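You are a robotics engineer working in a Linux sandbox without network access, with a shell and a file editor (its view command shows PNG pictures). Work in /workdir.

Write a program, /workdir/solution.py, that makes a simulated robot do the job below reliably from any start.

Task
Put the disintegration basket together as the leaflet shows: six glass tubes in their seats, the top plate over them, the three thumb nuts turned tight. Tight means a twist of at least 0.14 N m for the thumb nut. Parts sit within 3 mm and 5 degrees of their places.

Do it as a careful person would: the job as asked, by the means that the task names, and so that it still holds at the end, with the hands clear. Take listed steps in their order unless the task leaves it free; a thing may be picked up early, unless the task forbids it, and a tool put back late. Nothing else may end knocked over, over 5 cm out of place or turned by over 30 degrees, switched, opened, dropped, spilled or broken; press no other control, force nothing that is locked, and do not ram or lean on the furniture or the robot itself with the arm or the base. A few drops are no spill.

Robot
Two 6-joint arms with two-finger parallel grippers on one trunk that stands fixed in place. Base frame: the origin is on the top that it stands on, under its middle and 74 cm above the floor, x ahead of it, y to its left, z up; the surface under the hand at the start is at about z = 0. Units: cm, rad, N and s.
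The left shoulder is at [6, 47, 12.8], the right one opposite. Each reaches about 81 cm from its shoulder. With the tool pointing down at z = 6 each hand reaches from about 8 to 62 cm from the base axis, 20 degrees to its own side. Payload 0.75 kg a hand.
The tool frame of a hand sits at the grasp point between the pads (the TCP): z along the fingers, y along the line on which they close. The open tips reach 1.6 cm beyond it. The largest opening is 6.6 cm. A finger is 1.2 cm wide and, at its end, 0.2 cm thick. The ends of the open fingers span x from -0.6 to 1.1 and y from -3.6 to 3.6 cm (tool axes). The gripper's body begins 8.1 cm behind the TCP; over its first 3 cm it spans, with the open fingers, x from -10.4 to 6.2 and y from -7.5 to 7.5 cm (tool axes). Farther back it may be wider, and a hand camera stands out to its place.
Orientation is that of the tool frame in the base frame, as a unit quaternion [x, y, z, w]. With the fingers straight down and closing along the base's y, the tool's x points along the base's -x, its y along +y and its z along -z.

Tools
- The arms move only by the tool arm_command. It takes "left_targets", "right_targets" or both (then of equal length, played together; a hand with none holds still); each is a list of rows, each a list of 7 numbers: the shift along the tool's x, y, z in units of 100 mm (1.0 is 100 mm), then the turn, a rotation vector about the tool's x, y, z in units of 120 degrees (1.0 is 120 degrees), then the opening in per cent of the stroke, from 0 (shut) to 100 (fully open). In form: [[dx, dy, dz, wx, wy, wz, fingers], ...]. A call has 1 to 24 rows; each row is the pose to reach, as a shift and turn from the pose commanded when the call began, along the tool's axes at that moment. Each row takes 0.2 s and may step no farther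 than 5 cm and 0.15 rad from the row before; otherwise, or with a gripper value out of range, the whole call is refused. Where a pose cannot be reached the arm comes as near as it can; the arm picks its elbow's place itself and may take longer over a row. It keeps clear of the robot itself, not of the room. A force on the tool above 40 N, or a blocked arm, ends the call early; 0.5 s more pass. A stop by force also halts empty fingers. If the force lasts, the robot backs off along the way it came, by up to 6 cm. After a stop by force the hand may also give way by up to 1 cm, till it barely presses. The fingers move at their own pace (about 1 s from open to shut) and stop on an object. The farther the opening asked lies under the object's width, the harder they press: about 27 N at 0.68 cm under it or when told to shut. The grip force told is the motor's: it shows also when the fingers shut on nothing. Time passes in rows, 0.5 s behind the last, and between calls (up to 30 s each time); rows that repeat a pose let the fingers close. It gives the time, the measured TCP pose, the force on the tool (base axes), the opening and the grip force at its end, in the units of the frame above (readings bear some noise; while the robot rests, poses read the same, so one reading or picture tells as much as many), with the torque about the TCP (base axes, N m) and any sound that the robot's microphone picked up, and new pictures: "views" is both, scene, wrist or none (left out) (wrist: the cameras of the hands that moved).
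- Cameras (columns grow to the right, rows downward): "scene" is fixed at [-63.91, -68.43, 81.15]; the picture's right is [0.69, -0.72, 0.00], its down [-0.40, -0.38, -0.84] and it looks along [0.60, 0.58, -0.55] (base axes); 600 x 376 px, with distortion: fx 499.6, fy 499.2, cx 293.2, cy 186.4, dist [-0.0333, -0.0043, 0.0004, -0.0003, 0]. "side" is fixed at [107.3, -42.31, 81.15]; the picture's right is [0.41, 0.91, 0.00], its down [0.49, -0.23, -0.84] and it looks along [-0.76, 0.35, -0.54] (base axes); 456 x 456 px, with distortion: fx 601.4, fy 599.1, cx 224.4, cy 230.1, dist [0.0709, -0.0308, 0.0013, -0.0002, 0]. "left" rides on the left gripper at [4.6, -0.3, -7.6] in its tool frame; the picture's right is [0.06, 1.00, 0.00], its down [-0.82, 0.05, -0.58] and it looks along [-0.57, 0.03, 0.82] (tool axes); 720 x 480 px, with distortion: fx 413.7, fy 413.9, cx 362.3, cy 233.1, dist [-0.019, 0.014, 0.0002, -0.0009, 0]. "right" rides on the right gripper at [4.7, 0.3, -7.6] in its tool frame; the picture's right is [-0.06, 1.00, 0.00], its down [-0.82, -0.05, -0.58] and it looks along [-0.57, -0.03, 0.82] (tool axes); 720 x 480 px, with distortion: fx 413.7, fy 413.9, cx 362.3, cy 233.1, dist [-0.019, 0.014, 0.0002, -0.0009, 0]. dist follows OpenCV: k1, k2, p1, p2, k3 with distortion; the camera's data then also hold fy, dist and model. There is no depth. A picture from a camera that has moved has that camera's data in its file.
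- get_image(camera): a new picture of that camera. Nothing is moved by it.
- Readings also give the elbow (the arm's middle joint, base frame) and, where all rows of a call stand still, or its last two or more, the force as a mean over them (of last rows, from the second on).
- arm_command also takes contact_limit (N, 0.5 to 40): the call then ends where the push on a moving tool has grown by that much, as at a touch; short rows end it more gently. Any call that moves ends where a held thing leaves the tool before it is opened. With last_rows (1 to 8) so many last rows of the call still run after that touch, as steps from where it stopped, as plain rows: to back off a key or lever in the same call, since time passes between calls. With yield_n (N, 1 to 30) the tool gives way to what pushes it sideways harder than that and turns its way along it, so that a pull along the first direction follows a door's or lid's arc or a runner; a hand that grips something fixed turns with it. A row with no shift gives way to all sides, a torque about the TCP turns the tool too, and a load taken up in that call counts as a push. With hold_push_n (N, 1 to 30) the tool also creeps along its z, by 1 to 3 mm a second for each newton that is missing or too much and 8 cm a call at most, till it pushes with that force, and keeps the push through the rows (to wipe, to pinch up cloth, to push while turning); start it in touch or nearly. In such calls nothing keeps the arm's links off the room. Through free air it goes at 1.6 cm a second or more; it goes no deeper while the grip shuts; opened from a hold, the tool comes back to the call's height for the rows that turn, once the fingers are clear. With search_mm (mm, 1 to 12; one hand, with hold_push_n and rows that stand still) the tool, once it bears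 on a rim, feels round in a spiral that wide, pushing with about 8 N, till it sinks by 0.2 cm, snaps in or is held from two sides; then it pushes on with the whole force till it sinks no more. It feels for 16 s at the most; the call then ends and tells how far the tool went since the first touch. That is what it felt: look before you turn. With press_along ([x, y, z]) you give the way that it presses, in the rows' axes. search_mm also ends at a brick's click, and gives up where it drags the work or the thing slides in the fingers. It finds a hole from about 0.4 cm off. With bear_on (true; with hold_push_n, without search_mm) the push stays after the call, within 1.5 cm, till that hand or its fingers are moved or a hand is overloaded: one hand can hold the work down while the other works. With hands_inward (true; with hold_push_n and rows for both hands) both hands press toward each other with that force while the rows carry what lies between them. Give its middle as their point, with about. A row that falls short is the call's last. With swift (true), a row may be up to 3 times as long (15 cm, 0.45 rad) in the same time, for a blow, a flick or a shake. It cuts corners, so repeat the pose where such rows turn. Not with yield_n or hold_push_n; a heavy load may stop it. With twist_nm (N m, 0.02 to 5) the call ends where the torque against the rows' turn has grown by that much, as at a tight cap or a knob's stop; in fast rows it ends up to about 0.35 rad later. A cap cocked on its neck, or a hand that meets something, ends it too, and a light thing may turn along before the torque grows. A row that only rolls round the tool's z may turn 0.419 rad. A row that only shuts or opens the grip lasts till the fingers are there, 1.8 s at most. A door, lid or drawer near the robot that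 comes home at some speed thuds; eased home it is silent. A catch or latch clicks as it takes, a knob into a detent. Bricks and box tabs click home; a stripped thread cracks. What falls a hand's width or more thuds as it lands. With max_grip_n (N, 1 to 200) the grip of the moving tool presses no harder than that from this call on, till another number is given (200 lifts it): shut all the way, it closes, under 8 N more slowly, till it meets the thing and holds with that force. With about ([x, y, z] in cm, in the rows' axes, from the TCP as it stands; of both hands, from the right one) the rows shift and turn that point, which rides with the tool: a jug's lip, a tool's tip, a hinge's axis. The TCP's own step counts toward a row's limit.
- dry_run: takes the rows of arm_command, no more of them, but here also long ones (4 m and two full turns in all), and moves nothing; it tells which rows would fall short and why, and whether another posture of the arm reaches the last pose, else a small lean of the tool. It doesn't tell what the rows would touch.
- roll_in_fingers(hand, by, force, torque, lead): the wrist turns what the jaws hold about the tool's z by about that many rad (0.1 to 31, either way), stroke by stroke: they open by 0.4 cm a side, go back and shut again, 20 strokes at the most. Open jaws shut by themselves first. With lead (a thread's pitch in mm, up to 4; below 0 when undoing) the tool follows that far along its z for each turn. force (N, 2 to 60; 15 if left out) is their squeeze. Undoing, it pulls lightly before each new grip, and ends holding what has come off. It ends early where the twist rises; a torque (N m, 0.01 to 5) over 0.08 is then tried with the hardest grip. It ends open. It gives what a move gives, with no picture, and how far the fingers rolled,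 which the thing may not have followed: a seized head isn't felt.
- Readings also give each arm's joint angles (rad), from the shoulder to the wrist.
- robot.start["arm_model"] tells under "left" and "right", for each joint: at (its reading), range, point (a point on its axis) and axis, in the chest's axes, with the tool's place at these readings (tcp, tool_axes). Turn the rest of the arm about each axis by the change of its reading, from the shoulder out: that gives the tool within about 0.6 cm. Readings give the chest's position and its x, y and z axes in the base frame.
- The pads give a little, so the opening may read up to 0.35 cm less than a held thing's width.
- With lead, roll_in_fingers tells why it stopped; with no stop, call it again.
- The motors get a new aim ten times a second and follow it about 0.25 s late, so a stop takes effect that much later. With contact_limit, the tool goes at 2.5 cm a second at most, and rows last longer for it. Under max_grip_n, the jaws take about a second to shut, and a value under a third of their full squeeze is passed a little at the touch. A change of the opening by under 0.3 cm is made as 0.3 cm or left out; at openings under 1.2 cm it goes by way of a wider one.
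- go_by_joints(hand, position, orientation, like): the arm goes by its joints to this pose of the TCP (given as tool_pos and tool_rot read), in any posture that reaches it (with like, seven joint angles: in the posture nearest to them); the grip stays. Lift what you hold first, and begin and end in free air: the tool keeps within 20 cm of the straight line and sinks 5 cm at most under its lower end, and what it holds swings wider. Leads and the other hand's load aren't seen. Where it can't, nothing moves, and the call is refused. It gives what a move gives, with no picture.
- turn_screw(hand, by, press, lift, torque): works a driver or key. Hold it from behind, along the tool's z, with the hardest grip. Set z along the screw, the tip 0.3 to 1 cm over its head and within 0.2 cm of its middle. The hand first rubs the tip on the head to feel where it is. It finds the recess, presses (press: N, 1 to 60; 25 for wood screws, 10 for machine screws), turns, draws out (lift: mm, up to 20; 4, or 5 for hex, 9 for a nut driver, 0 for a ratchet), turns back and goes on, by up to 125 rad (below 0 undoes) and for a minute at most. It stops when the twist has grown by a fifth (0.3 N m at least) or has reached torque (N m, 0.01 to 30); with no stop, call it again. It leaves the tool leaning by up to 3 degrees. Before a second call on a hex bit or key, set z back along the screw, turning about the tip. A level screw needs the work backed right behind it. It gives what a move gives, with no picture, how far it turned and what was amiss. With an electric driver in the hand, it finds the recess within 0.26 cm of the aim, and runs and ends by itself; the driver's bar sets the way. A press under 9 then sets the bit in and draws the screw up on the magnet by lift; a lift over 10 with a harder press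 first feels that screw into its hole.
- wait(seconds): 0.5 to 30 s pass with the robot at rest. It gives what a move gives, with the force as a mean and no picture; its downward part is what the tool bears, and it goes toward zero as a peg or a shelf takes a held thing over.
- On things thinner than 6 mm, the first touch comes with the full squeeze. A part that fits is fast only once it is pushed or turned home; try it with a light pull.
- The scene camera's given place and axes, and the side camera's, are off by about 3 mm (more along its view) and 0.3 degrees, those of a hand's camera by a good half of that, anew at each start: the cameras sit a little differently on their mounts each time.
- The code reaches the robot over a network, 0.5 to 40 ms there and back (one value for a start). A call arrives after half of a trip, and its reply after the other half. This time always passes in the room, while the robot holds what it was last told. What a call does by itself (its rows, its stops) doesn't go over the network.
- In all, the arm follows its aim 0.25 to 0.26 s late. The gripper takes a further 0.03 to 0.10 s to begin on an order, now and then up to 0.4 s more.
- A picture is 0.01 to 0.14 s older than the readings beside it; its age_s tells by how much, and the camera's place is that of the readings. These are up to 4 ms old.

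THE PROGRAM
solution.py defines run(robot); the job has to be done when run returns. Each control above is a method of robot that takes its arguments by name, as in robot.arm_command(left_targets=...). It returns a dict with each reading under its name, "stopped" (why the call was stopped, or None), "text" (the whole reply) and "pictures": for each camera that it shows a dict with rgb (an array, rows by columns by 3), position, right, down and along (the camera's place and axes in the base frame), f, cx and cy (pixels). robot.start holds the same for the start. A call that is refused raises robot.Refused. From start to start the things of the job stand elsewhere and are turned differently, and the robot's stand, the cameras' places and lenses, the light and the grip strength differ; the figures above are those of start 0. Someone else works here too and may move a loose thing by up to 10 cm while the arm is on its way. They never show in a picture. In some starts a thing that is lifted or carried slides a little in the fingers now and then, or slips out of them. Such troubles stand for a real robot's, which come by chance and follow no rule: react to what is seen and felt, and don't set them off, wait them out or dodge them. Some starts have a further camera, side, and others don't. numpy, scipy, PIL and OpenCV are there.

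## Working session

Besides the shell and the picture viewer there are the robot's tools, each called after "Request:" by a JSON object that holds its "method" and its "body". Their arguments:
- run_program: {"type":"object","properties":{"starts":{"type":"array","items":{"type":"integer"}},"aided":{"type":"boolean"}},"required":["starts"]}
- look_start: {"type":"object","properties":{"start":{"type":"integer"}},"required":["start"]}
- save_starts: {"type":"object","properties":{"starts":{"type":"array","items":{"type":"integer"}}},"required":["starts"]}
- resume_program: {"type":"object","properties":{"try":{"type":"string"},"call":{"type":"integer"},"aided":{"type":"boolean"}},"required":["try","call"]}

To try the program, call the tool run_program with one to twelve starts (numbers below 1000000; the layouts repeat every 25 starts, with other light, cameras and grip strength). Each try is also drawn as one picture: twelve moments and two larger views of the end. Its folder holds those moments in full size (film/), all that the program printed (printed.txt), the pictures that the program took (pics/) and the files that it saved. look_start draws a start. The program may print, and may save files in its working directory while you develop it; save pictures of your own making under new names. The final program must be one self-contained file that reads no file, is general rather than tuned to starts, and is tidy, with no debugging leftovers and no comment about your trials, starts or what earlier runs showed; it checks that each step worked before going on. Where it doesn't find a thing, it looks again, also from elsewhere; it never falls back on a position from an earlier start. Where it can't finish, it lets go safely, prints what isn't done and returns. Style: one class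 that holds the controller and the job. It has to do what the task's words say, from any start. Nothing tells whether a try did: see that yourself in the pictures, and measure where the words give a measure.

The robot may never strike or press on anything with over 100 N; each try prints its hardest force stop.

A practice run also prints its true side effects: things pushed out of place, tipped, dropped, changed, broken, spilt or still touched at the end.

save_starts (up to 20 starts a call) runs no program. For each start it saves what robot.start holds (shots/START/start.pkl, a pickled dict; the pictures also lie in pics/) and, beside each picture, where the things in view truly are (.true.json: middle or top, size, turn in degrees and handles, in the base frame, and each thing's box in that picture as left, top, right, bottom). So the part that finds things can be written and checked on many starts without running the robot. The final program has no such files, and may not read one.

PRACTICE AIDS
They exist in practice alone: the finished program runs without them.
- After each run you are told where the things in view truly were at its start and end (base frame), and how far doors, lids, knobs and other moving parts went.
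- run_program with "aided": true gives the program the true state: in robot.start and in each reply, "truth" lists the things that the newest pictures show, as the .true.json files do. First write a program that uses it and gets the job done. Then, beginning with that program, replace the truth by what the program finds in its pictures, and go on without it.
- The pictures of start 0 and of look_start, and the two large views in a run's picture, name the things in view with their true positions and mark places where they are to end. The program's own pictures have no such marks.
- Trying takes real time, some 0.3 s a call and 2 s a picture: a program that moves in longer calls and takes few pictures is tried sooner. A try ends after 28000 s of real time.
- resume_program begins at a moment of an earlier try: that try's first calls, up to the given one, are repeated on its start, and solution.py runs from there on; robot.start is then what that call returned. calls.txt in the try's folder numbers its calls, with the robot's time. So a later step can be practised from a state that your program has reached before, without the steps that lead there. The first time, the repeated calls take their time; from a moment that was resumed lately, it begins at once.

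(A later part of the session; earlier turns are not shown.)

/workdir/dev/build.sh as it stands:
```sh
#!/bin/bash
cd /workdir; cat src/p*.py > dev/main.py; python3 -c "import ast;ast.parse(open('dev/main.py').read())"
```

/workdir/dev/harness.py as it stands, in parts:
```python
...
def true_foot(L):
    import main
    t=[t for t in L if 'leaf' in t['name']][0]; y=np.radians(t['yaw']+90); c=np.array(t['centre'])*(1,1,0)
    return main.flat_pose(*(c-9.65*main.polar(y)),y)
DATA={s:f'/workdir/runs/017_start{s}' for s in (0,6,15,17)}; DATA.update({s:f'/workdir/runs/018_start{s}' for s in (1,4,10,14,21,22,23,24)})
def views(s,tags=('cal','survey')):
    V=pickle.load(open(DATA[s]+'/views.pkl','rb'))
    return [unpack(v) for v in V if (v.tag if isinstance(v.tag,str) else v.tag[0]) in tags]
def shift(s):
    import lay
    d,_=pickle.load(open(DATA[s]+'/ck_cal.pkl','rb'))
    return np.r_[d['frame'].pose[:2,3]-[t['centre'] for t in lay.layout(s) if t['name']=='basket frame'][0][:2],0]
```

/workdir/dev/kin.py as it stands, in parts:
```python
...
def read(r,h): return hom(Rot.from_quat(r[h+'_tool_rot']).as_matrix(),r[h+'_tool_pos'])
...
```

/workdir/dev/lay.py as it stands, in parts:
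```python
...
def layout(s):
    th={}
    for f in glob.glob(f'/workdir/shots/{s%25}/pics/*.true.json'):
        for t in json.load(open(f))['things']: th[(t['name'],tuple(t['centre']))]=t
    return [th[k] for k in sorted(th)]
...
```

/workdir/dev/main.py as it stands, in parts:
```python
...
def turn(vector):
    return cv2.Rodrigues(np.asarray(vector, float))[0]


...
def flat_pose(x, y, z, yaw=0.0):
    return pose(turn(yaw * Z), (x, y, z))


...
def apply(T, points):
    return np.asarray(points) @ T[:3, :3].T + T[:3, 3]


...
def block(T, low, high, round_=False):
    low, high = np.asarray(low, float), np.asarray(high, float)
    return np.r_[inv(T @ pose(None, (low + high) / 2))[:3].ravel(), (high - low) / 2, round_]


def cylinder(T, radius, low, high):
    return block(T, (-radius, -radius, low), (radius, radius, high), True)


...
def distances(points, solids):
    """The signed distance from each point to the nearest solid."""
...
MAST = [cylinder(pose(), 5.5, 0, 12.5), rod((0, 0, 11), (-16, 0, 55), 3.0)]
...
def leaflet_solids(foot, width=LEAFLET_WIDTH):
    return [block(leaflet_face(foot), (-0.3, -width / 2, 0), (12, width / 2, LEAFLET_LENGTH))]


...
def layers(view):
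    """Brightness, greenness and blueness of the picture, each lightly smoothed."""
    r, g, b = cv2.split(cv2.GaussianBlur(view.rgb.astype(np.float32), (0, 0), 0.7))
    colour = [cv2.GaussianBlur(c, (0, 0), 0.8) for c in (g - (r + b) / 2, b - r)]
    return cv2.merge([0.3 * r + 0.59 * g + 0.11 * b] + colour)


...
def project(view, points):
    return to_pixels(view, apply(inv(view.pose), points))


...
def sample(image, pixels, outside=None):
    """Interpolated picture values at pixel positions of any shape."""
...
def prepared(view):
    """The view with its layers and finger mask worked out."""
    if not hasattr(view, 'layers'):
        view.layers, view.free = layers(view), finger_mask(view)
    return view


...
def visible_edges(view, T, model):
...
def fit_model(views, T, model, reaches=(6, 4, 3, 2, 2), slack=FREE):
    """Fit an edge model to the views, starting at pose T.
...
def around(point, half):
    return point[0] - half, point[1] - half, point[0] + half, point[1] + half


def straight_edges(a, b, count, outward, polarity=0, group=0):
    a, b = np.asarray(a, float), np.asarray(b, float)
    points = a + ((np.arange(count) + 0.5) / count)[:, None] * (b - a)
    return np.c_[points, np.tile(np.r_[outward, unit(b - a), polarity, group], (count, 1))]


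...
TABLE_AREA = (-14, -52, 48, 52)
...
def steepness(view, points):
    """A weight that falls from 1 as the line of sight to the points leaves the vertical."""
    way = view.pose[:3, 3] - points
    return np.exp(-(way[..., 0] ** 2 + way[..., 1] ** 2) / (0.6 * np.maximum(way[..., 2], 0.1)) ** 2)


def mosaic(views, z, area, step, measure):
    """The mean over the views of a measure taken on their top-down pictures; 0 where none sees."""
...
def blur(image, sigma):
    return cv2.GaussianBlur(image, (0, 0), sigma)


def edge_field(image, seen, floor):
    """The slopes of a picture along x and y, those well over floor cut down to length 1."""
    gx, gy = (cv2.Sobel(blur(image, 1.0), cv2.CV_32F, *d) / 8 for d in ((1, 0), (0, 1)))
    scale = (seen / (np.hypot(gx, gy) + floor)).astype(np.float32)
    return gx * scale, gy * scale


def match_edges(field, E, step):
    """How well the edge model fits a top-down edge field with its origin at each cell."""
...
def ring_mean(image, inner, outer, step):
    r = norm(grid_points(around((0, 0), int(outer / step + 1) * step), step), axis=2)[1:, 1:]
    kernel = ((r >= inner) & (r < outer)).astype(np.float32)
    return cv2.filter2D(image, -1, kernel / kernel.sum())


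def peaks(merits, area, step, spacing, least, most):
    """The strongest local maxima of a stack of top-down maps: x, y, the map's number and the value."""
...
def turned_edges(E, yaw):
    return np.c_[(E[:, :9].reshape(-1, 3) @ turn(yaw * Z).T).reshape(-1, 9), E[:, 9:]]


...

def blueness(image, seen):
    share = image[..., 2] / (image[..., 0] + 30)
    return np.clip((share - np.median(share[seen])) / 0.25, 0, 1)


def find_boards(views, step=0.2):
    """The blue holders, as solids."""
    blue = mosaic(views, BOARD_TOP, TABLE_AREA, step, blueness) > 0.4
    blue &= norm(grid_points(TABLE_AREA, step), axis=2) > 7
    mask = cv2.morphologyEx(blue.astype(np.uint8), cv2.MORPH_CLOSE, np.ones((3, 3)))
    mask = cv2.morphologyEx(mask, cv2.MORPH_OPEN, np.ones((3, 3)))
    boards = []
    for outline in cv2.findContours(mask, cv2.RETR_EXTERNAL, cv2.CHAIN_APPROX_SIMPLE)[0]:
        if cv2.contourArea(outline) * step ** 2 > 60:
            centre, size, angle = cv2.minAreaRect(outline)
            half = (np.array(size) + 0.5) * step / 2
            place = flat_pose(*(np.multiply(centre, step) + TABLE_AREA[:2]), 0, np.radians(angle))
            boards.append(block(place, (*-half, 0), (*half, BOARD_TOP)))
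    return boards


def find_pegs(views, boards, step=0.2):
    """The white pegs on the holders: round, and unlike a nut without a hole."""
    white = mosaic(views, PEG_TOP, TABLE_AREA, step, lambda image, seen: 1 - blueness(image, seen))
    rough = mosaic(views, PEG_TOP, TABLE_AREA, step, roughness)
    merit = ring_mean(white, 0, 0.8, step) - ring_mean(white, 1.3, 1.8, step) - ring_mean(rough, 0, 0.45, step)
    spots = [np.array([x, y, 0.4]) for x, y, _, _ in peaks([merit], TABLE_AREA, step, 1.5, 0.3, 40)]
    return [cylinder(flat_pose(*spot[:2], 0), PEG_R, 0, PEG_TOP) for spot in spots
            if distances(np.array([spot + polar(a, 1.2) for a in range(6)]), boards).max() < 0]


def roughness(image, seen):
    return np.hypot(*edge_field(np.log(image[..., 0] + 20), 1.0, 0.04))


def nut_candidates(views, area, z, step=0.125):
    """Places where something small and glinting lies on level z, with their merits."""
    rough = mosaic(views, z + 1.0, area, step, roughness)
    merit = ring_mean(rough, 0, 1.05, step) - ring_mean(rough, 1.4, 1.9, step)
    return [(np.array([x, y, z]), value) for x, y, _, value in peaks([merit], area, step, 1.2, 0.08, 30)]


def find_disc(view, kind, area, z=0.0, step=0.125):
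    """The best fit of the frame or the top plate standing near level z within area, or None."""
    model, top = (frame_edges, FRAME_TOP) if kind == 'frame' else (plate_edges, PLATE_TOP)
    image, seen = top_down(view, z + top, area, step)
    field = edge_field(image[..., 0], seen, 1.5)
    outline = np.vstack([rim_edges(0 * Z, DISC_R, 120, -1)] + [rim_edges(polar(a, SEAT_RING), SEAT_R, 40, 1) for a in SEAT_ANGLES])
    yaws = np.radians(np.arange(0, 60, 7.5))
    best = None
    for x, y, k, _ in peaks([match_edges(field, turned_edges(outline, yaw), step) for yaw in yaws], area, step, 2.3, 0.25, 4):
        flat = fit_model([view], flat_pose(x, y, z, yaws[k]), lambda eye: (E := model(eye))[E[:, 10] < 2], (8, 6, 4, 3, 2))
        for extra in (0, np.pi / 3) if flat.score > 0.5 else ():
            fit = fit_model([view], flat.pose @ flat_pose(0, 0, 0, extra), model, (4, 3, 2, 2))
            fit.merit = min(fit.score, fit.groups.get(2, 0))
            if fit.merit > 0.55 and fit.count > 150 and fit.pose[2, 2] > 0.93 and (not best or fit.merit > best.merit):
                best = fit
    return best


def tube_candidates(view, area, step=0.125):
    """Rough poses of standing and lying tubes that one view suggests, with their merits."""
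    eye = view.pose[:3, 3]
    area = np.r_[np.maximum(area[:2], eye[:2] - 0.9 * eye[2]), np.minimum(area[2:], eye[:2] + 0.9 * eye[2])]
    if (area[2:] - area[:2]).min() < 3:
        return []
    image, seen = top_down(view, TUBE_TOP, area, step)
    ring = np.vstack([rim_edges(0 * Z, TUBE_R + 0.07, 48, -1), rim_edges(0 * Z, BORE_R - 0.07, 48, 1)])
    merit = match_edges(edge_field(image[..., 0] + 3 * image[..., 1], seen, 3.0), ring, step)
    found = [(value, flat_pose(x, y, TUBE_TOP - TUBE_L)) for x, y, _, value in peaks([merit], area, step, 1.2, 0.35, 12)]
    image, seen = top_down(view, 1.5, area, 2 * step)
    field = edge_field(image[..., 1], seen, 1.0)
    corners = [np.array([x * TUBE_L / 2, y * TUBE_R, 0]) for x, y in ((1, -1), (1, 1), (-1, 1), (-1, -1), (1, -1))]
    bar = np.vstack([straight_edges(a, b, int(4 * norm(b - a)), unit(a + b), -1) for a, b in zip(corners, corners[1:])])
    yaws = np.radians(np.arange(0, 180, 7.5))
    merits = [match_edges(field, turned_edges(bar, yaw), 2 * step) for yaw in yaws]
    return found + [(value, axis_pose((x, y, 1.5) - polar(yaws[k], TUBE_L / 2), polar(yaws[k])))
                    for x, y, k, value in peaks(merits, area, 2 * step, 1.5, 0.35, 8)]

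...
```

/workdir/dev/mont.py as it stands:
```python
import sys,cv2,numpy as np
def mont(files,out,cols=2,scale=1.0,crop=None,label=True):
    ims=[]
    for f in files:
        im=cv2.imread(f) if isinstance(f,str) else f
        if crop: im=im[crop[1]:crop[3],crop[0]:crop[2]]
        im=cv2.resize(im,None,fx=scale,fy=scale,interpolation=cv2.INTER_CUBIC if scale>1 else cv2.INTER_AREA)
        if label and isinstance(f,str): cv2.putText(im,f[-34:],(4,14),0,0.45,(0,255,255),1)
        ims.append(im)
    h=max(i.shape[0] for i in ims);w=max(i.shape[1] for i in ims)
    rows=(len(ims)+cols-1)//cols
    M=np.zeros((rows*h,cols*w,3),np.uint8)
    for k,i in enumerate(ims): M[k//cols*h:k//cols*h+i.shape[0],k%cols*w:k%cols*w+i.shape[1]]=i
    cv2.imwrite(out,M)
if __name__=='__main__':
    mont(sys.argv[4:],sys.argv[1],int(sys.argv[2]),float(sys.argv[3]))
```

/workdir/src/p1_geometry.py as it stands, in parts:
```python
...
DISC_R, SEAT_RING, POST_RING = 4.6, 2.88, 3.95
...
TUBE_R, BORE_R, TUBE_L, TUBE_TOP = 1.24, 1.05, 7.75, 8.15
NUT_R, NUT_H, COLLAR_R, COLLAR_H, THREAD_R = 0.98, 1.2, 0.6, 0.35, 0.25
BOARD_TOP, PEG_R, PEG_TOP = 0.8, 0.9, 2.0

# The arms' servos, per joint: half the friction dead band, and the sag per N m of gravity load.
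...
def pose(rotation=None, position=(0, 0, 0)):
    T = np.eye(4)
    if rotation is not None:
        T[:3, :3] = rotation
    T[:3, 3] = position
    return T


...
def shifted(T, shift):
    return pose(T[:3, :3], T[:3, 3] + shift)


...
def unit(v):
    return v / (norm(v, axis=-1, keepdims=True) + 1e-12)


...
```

View /workdir/v/a.png

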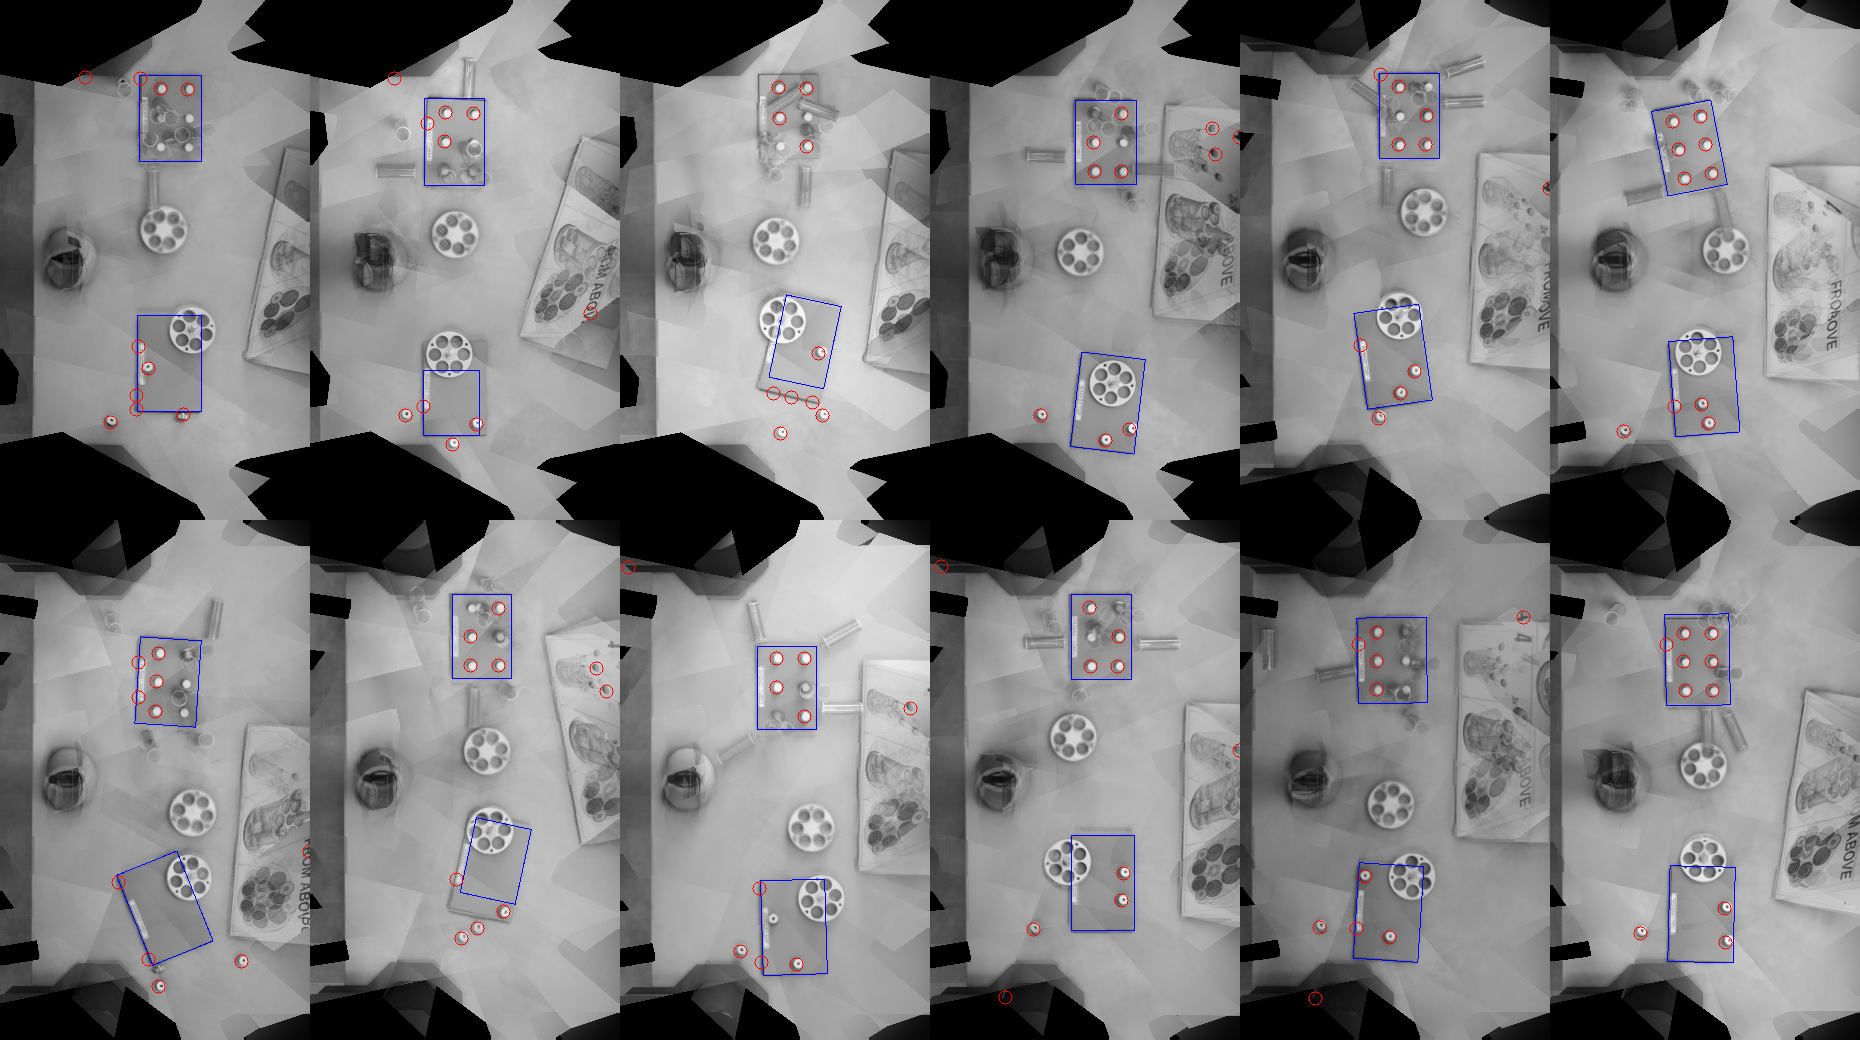

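```bash
cd /workdir; cat > /tmp/d2.py <<'E'
import sys; sys.path.insert(0,'/workdir/dev')
import mont,glob,cv2,pickle,lay,time
from main import *
from harness import *
np.set_printoptions(precision=2,suppress=True,linewidth=200)
ims=[[],[],[]]
g8=lambda a:cv2.cvtColor(np.clip(a*255,0,255).astype(np.uint8),cv2.COLOR_GRAY2BGR)[::-1].copy()
for s in (0,10,15,14,6):
    V=views(s); L=lay.layout(s); sh=shift(s)
    c=np.array([t['centre'] for t in L if t['name']=='top plate holder'][0])
    A=(c[0]-16,c[1]-22,c[0]+16,c[1]+12)
    def b(image,seen):
        share = image[..., 2] / (image[..., 0] + 30); return (share-np.median(share[seen]))/.4+.2
    ims[0].append(g8(mosaic(V,.8,A,.1,b)))
    ims[1].append(g8(mosaic(V,1.3,A,.1,roughness)))
    ims[2].append(g8(mosaic(V,1.3,A,.1,lambda i,_:i[...,0]/255)))
mont.mont(sum(ims,[]),'/workdir/v/a.png',5,1)
for s in (4,24,21):
    V=views(s); L=lay.layout(s); sh=shift(s); t=[t for t in L if t['name']=='basket tube holder'][0]
    T=flat_pose(*(np.array(t['centre'])+sh)[:2],0,np.radians(t['yaw'])); A=around(T[:3,3],11)
    I=mosaic(V,2.0,A,.05,lambda i,_:i[...,0]); m=ring_mean(I,0,.85,.05)-ring_mean(I,.95,1.3,.05)
    print(t['size'],np.array(sorted(apply(inv(T),(x,y,0))[:2].round(2).tolist() for x,y,_,_ in peaks([m],A,.05,1.5,8,6))).ravel())
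print([t['size'] for t in L if t['name']=='top plate holder'])
E
python3 /tmp/d2.py
```

```text
[17.0, 12.0, 2.0] [-5.81  3.37 -5.77 -2.19 -0.06 -2.13 -0.04  3.47  5.76 -2.09  5.78  3.51]
[17.0, 12.0, 2.0] [-5.7   3.15 -5.65 -2.4   0.05  3.25  0.1  -2.3   5.85  3.35  5.9  -2.2 ]
[17.0, 12.0, 2.0] [-5.9  -1.8  -5.85  3.7  -0.2   3.65 -0.15 -1.8   2.9  -5.    5.65  3.7 ]
[[19.0, 12.8, 0.8]]
```

View /workdir/v/a.png

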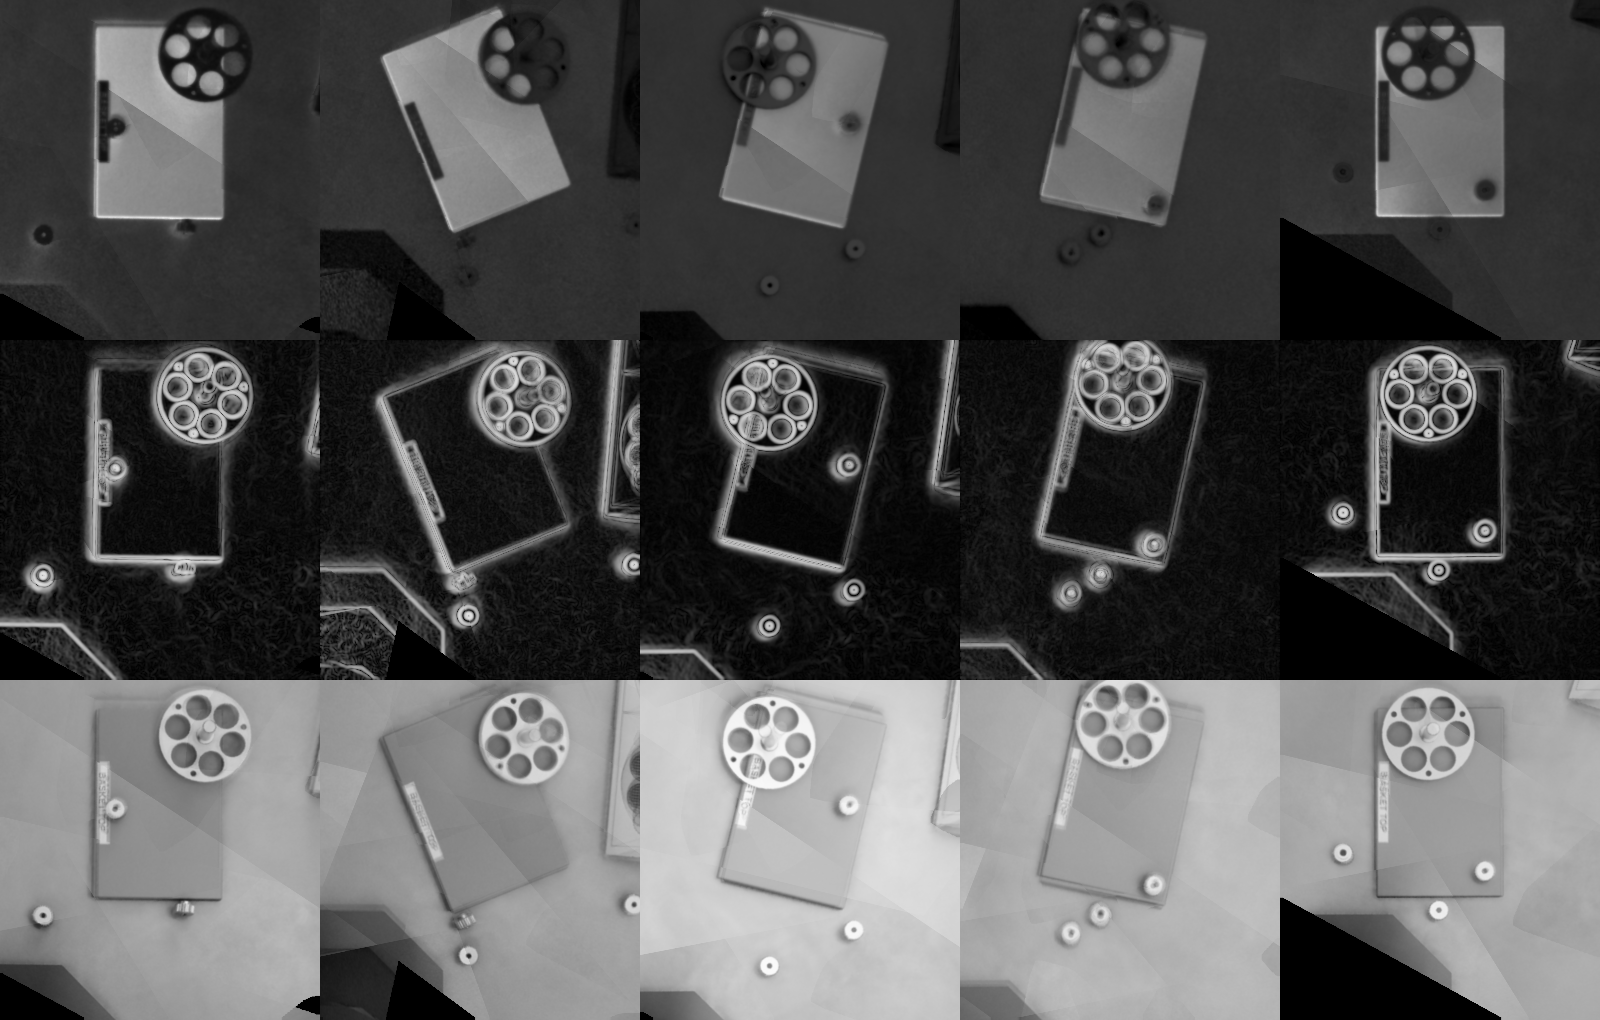

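```bash
cd /workdir; python3 - <<'E'
s=open('src/p4_finding.py').read()
a=s.index('def blueness('); b=s.index('def find_disc(')
s=s[:a]+'''def blueness(image, seen):
    share = image[..., 2] / (image[..., 0] + 30)
    return np.clip(share - np.median(share[seen]), 0, 0.25)


def roughness(image, _):
    return np.hypot(*edge_field(np.log(image[..., 0] + 20), 1.0, 0.04))


def rectangle_edges(length, width):
    corners = [np.array([x * length, y * width, 0]) / 2 for x, y in ((1, -1), (1, 1), (-1, 1), (-1, -1), (1, -1))]
    return np.vstack([straight_edges(a, b, int(5 * norm(b - a)), unit(a + b), -1) for a, b in zip(corners, corners[1:])])


def find_holders(views, step=0.2):
    """The two blue holders and the tube holder's pegs, as solids."""
    field = edge_field(mosaic(views, BOARD_TOP, TABLE_AREA, step, blueness), 1.0, 0.008)
    yaws = np.radians(np.arange(0, 180, 2))
    solids = []
    for size in (PLATE_HOLDER, TUBE_HOLDER):
        outline = rectangle_edges(*size)
        for x, y, k, _ in peaks([match_edges(field, turned_edges(outline, yaw), step) for yaw in yaws], TABLE_AREA, step, 5, 0.3, 1):
            place, half = flat_pose(x, y, 0, yaws[k]), np.array(size) / 2
            solids.append(block(place, (*-half, 0), (*half, BOARD_TOP)))
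            if size is TUBE_HOLDER:
                area = around((x, y), 11)
                blue = ring_mean(mosaic(views, PEG_TOP, area, step, blueness), 0, 0.8, step)
                layouts = [apply(place, PEGS * side) for side in (1, -1)]
                pegs = min(layouts, key=lambda spots: sample(blue, (spots[:, :2] - area[:2]) / step).sum())
                solids += [cylinder(pose(None, peg), PEG_R, 0, PEG_TOP) for peg in pegs]
    return solids


def nut_candidates(views, area, step=0.125):
    """Places where something glinting of a nut's size lies, with their merits."""
    rough = blur(mosaic(views, 1.4, area, step, roughness), 0.25 / step)
    disc = cv2.getStructuringElement(cv2.MORPH_ELLIPSE, (11, 11))
    merit = blur(cv2.erode(rough, disc), 2) - 0.6 * ring_mean(rough, 1.6, 2.1, step)
    return [(np.array([x, y, 0.0]), value) for x, y, _, value in peaks([merit], area, step, 1.2, 0.1, 40)]


'''+s[b:]
s=s.replace('''    corners = [np.array([x * TUBE_L / 2, y * TUBE_R, 0]) for x, y in ((1, -1), (1, 1), (-1, 1), (-1, -1), (1, -1))]
    bar = np.vstack([straight_edges(a, b, int(4 * norm(b - a)), unit(a + b), -1) for a, b in zip(corners, corners[1:])])
''','''    bar = rectangle_edges(TUBE_L, 2 * TUBE_R)
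''')
open('src/p4_finding.py','w').write(s)
s=open('src/p1_geometry.py').read()
s=s.replace("BOARD_TOP, PEG_R, PEG_TOP = 0.8, 0.9, 2.0\n","PLATE_HOLDER, TUBE_HOLDER, BOARD_TOP = (19.0, 12.8), (17.0, 12.0), 0.8\nPEGS, PEG_R, PEG_TOP = np.array([(x, y, 0) for x in (-5.8, 0, 5.8) for y in (-2.15, 3.45)]), 0.9, 2.0\n")
open('src/p1_geometry.py','w').write(s)
E
dev/build.sh; cat > /tmp/d1.py <<'E'
import sys; sys.path.insert(0,'/workdir/dev')
import mont,glob,cv2,pickle,lay,time
from main import *
from harness import *
np.set_printoptions(precision=1,suppress=True,linewidth=200)
for s in DATA:
    V=views(s); L=lay.layout(s); sh=shift(s); t=time.time()
    B=find_holders(V); t2=time.time()
    cen=lambda b:-b[:12].reshape(3,4)[:,3]@b[:12].reshape(3,4)[:,:3]
    tr=lambda n:np.array([t['centre'] for t in L if t['name']==n])+sh
    known=B[2:]+leaflet_solids(shifted(true_foot(L),sh))+MAST[:1]+[cylinder(pose(None,c*(1,1,0)),DISC_R,0,3) for c in (tr('basket frame')[0],tr('basket top plate')[0])]+[cylinder(flat_pose(6,y,0),11,0,3) for y in (47,-47)]
    C=[c for c in nut_candidates(V,TABLE_AREA) if distances(c[0][None]+Z,known)[0]>.5]; t3=time.time()
    N=tr('thumb nut')
    print(s,(cen(B[0])-tr('top plate holder')[0])[:2],(cen(B[1])-tr('basket tube holder')[0])[:2],'peg side',np.sign(np.mean([cen(b)[0] for b in B[2:]])-cen(B[1])[0]),'nuts',' '.join('%.2f%s'%(v,'*' if norm((N-c)[:,:2],axis=1).min()<.8 else '(%d,%d)'%tuple(c[:2])) for c,v in C[:7]),'%.1f %.1f'%(t2-t,t3-t2))
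E
python3 /tmp/d1.py
```

```text
0 [-0.  -0.3] [-0.  -0.1] peg side 1.0 nuts 0.47* 0.37* 0.34* 0.30(13,-17) 0.28(14,31) 0.26(18,29) 0.26(14,25) 2.6 0.7
6 [-0.1 -0.1] [-0.3  0.1] peg side 1.0 nuts 0.43* 0.41* 0.33* 0.27(9,27) 0.26(17,32) 0.25(9,20) 0.24(9,-22) 2.5 0.7
15 [-0.1 -0.2] [-0.7  0.1] peg side 1.0 nuts 0.38* 0.37* 0.37* 0.24(14,24) 0.23(-3,-4) 0.21(15,-20) 0.20(14,31) 2.5 0.7
17 [-0.5  0. ] [-0.4 -0.1] peg side 1.0 nuts 0.46* 0.44* 0.43* 0.29(25,12) 0.25(15,26) 0.24(15,-28) 0.24(15,-31) 2.5 0.7
1 [ 0.3 -0.1] [0.1 0.2] peg side 1.0 nuts 0.47* 0.46* 0.33* 0.31(33,39) 0.31(10,-17) 0.28(11,-23) 0.27(14,25) 2.7 0.9
4 [-0.4  0.1] [-0.2 -0. ] peg side 1.0 nuts 0.48* 0.43* 0.41* 0.29(7,24) 0.27(-4,-4) 0.26(11,-29) 0.25(8,22) 2.6 0.8
10 [-0.2  0.1] [0.1 0.1] peg side 1.0 nuts 0.43* 0.42(34,-36) 0.34(17,-37) 0.30(14,23) 0.28(12,-25) 0.27(14,-31) 0.27(13,16) 2.7 0.9
14 [-0.4 -0.1] [-0.3 -0. ] peg side 1.0 nuts 0.39* 0.37* 0.31* 0.27(14,31) 0.25(15,-20) 0.25(20,33) 0.24(16,-17) 2.7 0.9
21 [-0.1 -0.2] [0.1 0. ] peg side 1.0 nuts 0.41* 0.36* 0.33* 0.26(13,21) 0.26(14,-26) 0.26(-5,-3) 0.25(14,-33) 2.7 0.8
22 [ 0.1 -0.3] [-0.3  0.1] peg side 1.0 nuts 0.46* 0.45* 0.40* 0.29(14,31) 0.27(5,27) 0.27(14,-24) 0.26(14,25) 2.7 0.9
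23 [-0.2 -0. ] [-0.1  0.3] peg side 1.0 nuts 0.46* 0.41* 0.40* 0.30(9,-22) 0.29(9,27) 0.29(9,-29) 0.26(20,23) 2.7 0.8
24 [-0.1 -0.1] [-0.6  0. ] peg side 1.0 nuts 0.47* 0.44* 0.42* 0.32(10,-23) 0.31(9,26) 0.29(10,-30) 0.28(9,20) 2.7 0.8
```

```bash
cd /workdir; cat >> src/p4_finding.py <<'E'


def best_views(views, T, model, most):
    """The views that show the most of a model from the nearest."""
    def worth(view):
        M, E, _, _ = visible_edges(prepared(view), T, model)
        share = len(E) / max(len(model(inv(M)[:3, 3])), 1)
        return (share > 0.7 and M[2, 3] > 3) * share * (0.2 + steepness(view, T[:3, 3])) / norm(M[:3, 3])
    return [view for value, view in sorted(((worth(v), v) for v in views), key=lambda pair: -pair[0])[:most] if value > 0]


def fit_together(views, T, model, reaches, slack):
    """A joint fit whose score lets each view be off by the little that the arm's calibration leaves."""
    fit = fit_model(views, T, model, reaches, slack)
    each = [fit_model([view], fit.pose, model, (4, 2, 2), [0.01] * 3 + [0.08] * 3) for view in views]
    fit.scores = sorted((one.score for one in each), reverse=True)
    fit.score = np.mean(fit.scores[:3]) if each else 0.0
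    return fit


def tube_axis(T, count=7):
    return apply(T, np.outer(np.linspace(0, TUBE_L, count), Z))


def find_tubes(views, area, known=(), barred=()):
    """The poses of the loose tubes within area, other than the known ones and outside the barred solids."""
    candidates = [(value + (T[2, 2] > 0.5), T, view) for view in views for value, T in tube_candidates(view, area)]
    found = []
    for _, T, view in sorted(candidates, key=lambda c: -c[0]):
        standing = T[2, 2] > 0.5
        others = [*known, *(fit.pose for fit in found)]
        mark = apply(T, (TUBE_L if standing else TUBE_L / 2) * Z)
        scale = view.focal[0] / norm(mark - view.pose[:3, 3])
        if distances(mark[None], barred)[0] < 0.3 or any(
                norm(project(view, tube_axis(O, 15)) - project(view, mark), axis=1).min() < 0.8 * scale
                for O in others if not standing or O[2, 2] > 0.9):
            continue
        centre = pose(None, TUBE_L / 2 * Z)
        across = unit(T[:3, :3].T @ np.cross(Z, T[:3, 2]))
        tilts = [T] if standing else [T @ centre @ pose(turn(a * across)) @ inv(centre) for a in (0, 0.3, -0.3)]
        slack = [0.03, 0.03, 0.001, 1, 1, 0.5] if standing else [0.15, 0.15, 0.001, 1, 1, 1]
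        fit = max((fit_model([view], start, tube_edges, (8, 5, 3, 2), slack) for start in tilts), key=lambda f: f.score)
        if fit.score < 0.5:
            continue
        first=fit.score
        fit = fit_together(best_views(views, fit.pose, tube_edges, 4), fit.pose, tube_edges, (9, 6, 4, 3), slack)
        axis = tube_axis(fit.pose)
        fit.first=first
        LOG.append(fit)
        if fit.score > 0.6 and -0.6 < axis[:, 2].min() < 4 and all(
                norm(axis[:, None] - tube_axis(O, 15), axis=2).min() > 1.7 for O in others):
            found.append(fit)
    return found
LOG=[]
E
dev/build.sh; cat > /tmp/d3.py <<'E'
import sys; sys.path.insert(0,'/workdir/dev')
import mont,glob,cv2,pickle,lay,time,main
from main import *
from harness import *
np.set_printoptions(precision=1,suppress=True,linewidth=200)
for s in DATA:
    V=views(s); L=lay.layout(s); sh=shift(s); t=time.time(); main.LOG.clear()
    tr=lambda n:np.array([t['centre'] for t in L if t['name']==n])+sh
    tl=[t['tilt'] for t in L if t['name']=='basket tube']
    barred=leaflet_solids(shifted(true_foot(L),sh))+MAST
    F=find_tubes(V,TABLE_AREA,barred=barred); C=tr('basket tube')
    out=[];hit=set()
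    for f in main.LOG:
        c=apply(f.pose,TUBE_L/2*Z); k=norm(C-c,axis=1).argmin(); d=norm(C[k]-c); ok=any(f is g for g in F); tilt=np.degrees(np.arccos(abs(f.pose[2,2])))
        if ok and d<1.2: hit.add(k); out.append('%.2f/%.2f/%d(%.1f z%.1f t%d)'%(f.first,f.score,len(f.scores),d,c[2]-C[k][2],tilt-tl[k]))
    fa=[(round(f.score,2),any(f is g for g in F),apply(f.pose,TUBE_L/2*Z)) for f in main.LOG if norm(C-apply(f.pose,TUBE_L/2*Z),axis=1).min()>1.2]
    print(s,' '.join(out),'MISS',[C[k] for k in range(6) if k not in hit],'false',len(fa),sorted(fa,key=lambda a:-a[0])[:2],'%.0fs'%(time.time()-t))
E
python3 /tmp/d3.py
```

```text
0 0.78/0.63/4(0.4 z-0.3 t0) 0.81/0.71/4(0.5 z-0.2 t0) 0.73/0.62/4(0.4 z-0.2 t0) 0.75/0.62/2(0.5 z-0.0 t0) MISS [array([16.4, 13.9,  1.8]), array([23.7, 25.2,  4.7])] false 4 [(np.float64(0.36), False, array([15.9, 14.2,  0.4])), (np.float64(0.32), False, array([16.4, 12.9,  0.9]))] 5s
6 0.60/0.62/4(0.2 z-0.2 t0) 0.62/0.74/4(0.2 z-0.2 t0) 0.52/0.62/4(0.2 z-0.2 t-1) MISS [array([ 4.2, 26.6,  3.9]), array([17.1, 22.2,  4.7]), array([18. , 36.2,  1.2])] false 1 [(np.float64(0.22), False, array([18.3, 19.5,  0.4]))] 4s
15 0.63/0.65/4(0.5 z-0.3 t0) 0.51/0.63/4(0.5 z-0.4 t0) MISS [array([16.2, 18. ,  3.9]), array([19.5, 32.1,  2.1]), array([23.3, 14.5,  1.2]), array([26. , 29.9,  2. ])] false 2 [(np.float64(0.31), False, array([23.4, 15.6,  0.7])), (np.float64(0.18), False, array([23.9, 13.9, -1.4]))] 5s
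17 0.70/0.62/4(0.4 z-0.3 t0) MISS [array([ 9.5, 20.6,  1.2]), array([20.4, 34.1,  3.9]), array([25.8, 12.6,  3.9]), array([26. , 25.5,  4.7]), array([30.6, 18.2,  2.7])] false 1 [(np.float64(0.35), False, array([31.6, 16.1, -0.1]))] 4s
1 0.73/0.69/4(0.3 z-0.2 t1) 0.64/0.60/4(0.7 z-0.6 t0) MISS [array([11.3, 32.9,  1.7]), array([15.2, 14.2,  1.2]), array([20.7, 34.1,  4.7]), array([30.5, 31.4,  1.3])] false 4 [(np.float64(0.39), False, array([11.7, 32.9,  0.5])), (np.float64(0.38), False, array([31.4, 38.9, -0.6]))] 6s
4 0.74/0.76/2(0.3 z-0.3 t0) 0.82/0.67/4(0.2 z-0.2 t0) MISS [array([ 5. , 12.5,  1.3]), array([ 8. , 22.9,  4.7]), array([14.4, 34.1,  3.9]), array([19.6, 34.2,  3.9])] false 6 [(np.float64(0.41), False, array([ 4.8, 11.9,  0.1])), (np.float64(0.34), False, array([20.8,  9.1,  0.4]))] 6s
10 0.78/0.60/3(0.3 z-0.2 t0) 0.72/0.64/4(0.4 z-0.3 t0) 0.72/0.69/4(0.3 z-0.1 t0) 0.89/0.78/3(0.4 z-0.2 t0) 0.70/0.67/4(0.3 z-0.3 t0) MISS [array([28.5, 31.9,  1.3])] false 2 [(np.float64(0.46), False, array([29.6, 31.6, -0.4])), (np.float64(0.39), False, array([29.4, 32.1,  0.2]))] 5s
14 0.72/0.70/4(0.4 z-0.2 t0) 0.72/0.65/4(0.3 z-0.2 t0) 0.63/0.70/4(0.3 z-0.2 t0) MISS [array([18.7, 14.4,  1.2]), array([20.5, 34.2,  4.7]), array([25.2, 18. ,  3.9])] false 0 [] 6s
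21 0.68/0.71/4(0.2 z-0.1 t0) 0.52/0.64/4(0.2 z-0.1 t0) MISS [array([9.2, 6. , 1.3]), array([13. , 31.6,  1.2]), array([30.2, 14.2,  1.3]), array([30.2, 29.3,  1.2])] false 1 [(np.float64(0.33), False, array([ 9.3,  5.3, -0.5]))] 6s
22 0.74/0.78/4(0.4 z-0.4 t0) 0.56/0.71/4(0.2 z-0.2 t0) 0.79/0.77/4(0.2 z-0.2 t0) 0.66/0.61/4(0.6 z-0.6 t-1) MISS [array([ 9.1, 27.4,  1.2]), array([23.9, 34.3,  4.7])] false 1 [(np.float64(0.26), False, array([ 9. , 27.5, -0.1]))] 6s
23 0.67/0.65/4(0.6 z-0.6 t0) 0.71/0.68/4(0.5 z-0.5 t0) MISS [array([-8.4, 26.3,  1.3]), array([ 5.3, 21.4,  1.3]), array([16.6, 17.9,  4.7]), array([21.4, 22.8,  4.7])] false 3 [(np.float64(0.34), False, array([-9.4, 24.5, -1.3])), (np.float64(0.26), False, array([23.1, 20.4,  0.9]))] 6s
24 0.67/0.61/4(0.5 z-0.4 t0) 0.75/0.66/2(0.5 z-0.3 t0) 0.56/0.67/4(0.2 z-0.1 t-1) MISS [array([17.5, 10.4,  1.9]), array([17.8, 33.7,  3.9]), array([22. , 33.6,  3.9])] false 4 [(np.float64(0.37), False, array([17. , 10.2,  0.4])), (np.float64(0.36), False, array([17.6,  9.7,  0.3]))] 7s
```

```bash
cd /workdir; cat > /tmp/d4.py <<'E'
import sys; sys.path.insert(0,'/workdir/dev')
import mont,glob,cv2,pickle,lay,time,main
from main import *
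from harness import *
ims=[];gs=[]
for s in (1,21,15,24):
    n=0
    for v in views(s,('close',)):
        t=v.tag[1]
        if t['name']!='basket tube' or n>=3: continue
        n+=1
        p=project(v,np.array(t['centre'])+shift(s)).astype(int); y0=max(p[1]-100,0)
        ims.append(cv2.resize(v.rgb[y0:y0+200,p[0]-100:p[0]+100,::-1],None,fx=1.5,fy=1.5,interpolation=cv2.INTER_CUBIC))
        g=prepared(v).layers[y0:y0+200,p[0]-100:p[0]+100,1]
        gs.append(cv2.resize(cv2.cvtColor(np.clip((g-np.median(g))*8+60,0,255).astype(np.uint8),cv2.COLOR_GRAY2BGR),None,fx=1.5,fy=1.5))
mont.mont(ims[:6]+gs[:6]+ims[6:]+gs[6:],'/workdir/v/a.png',6,1)
E
python3 /tmp/d4.py
```

```text
(no output)
```

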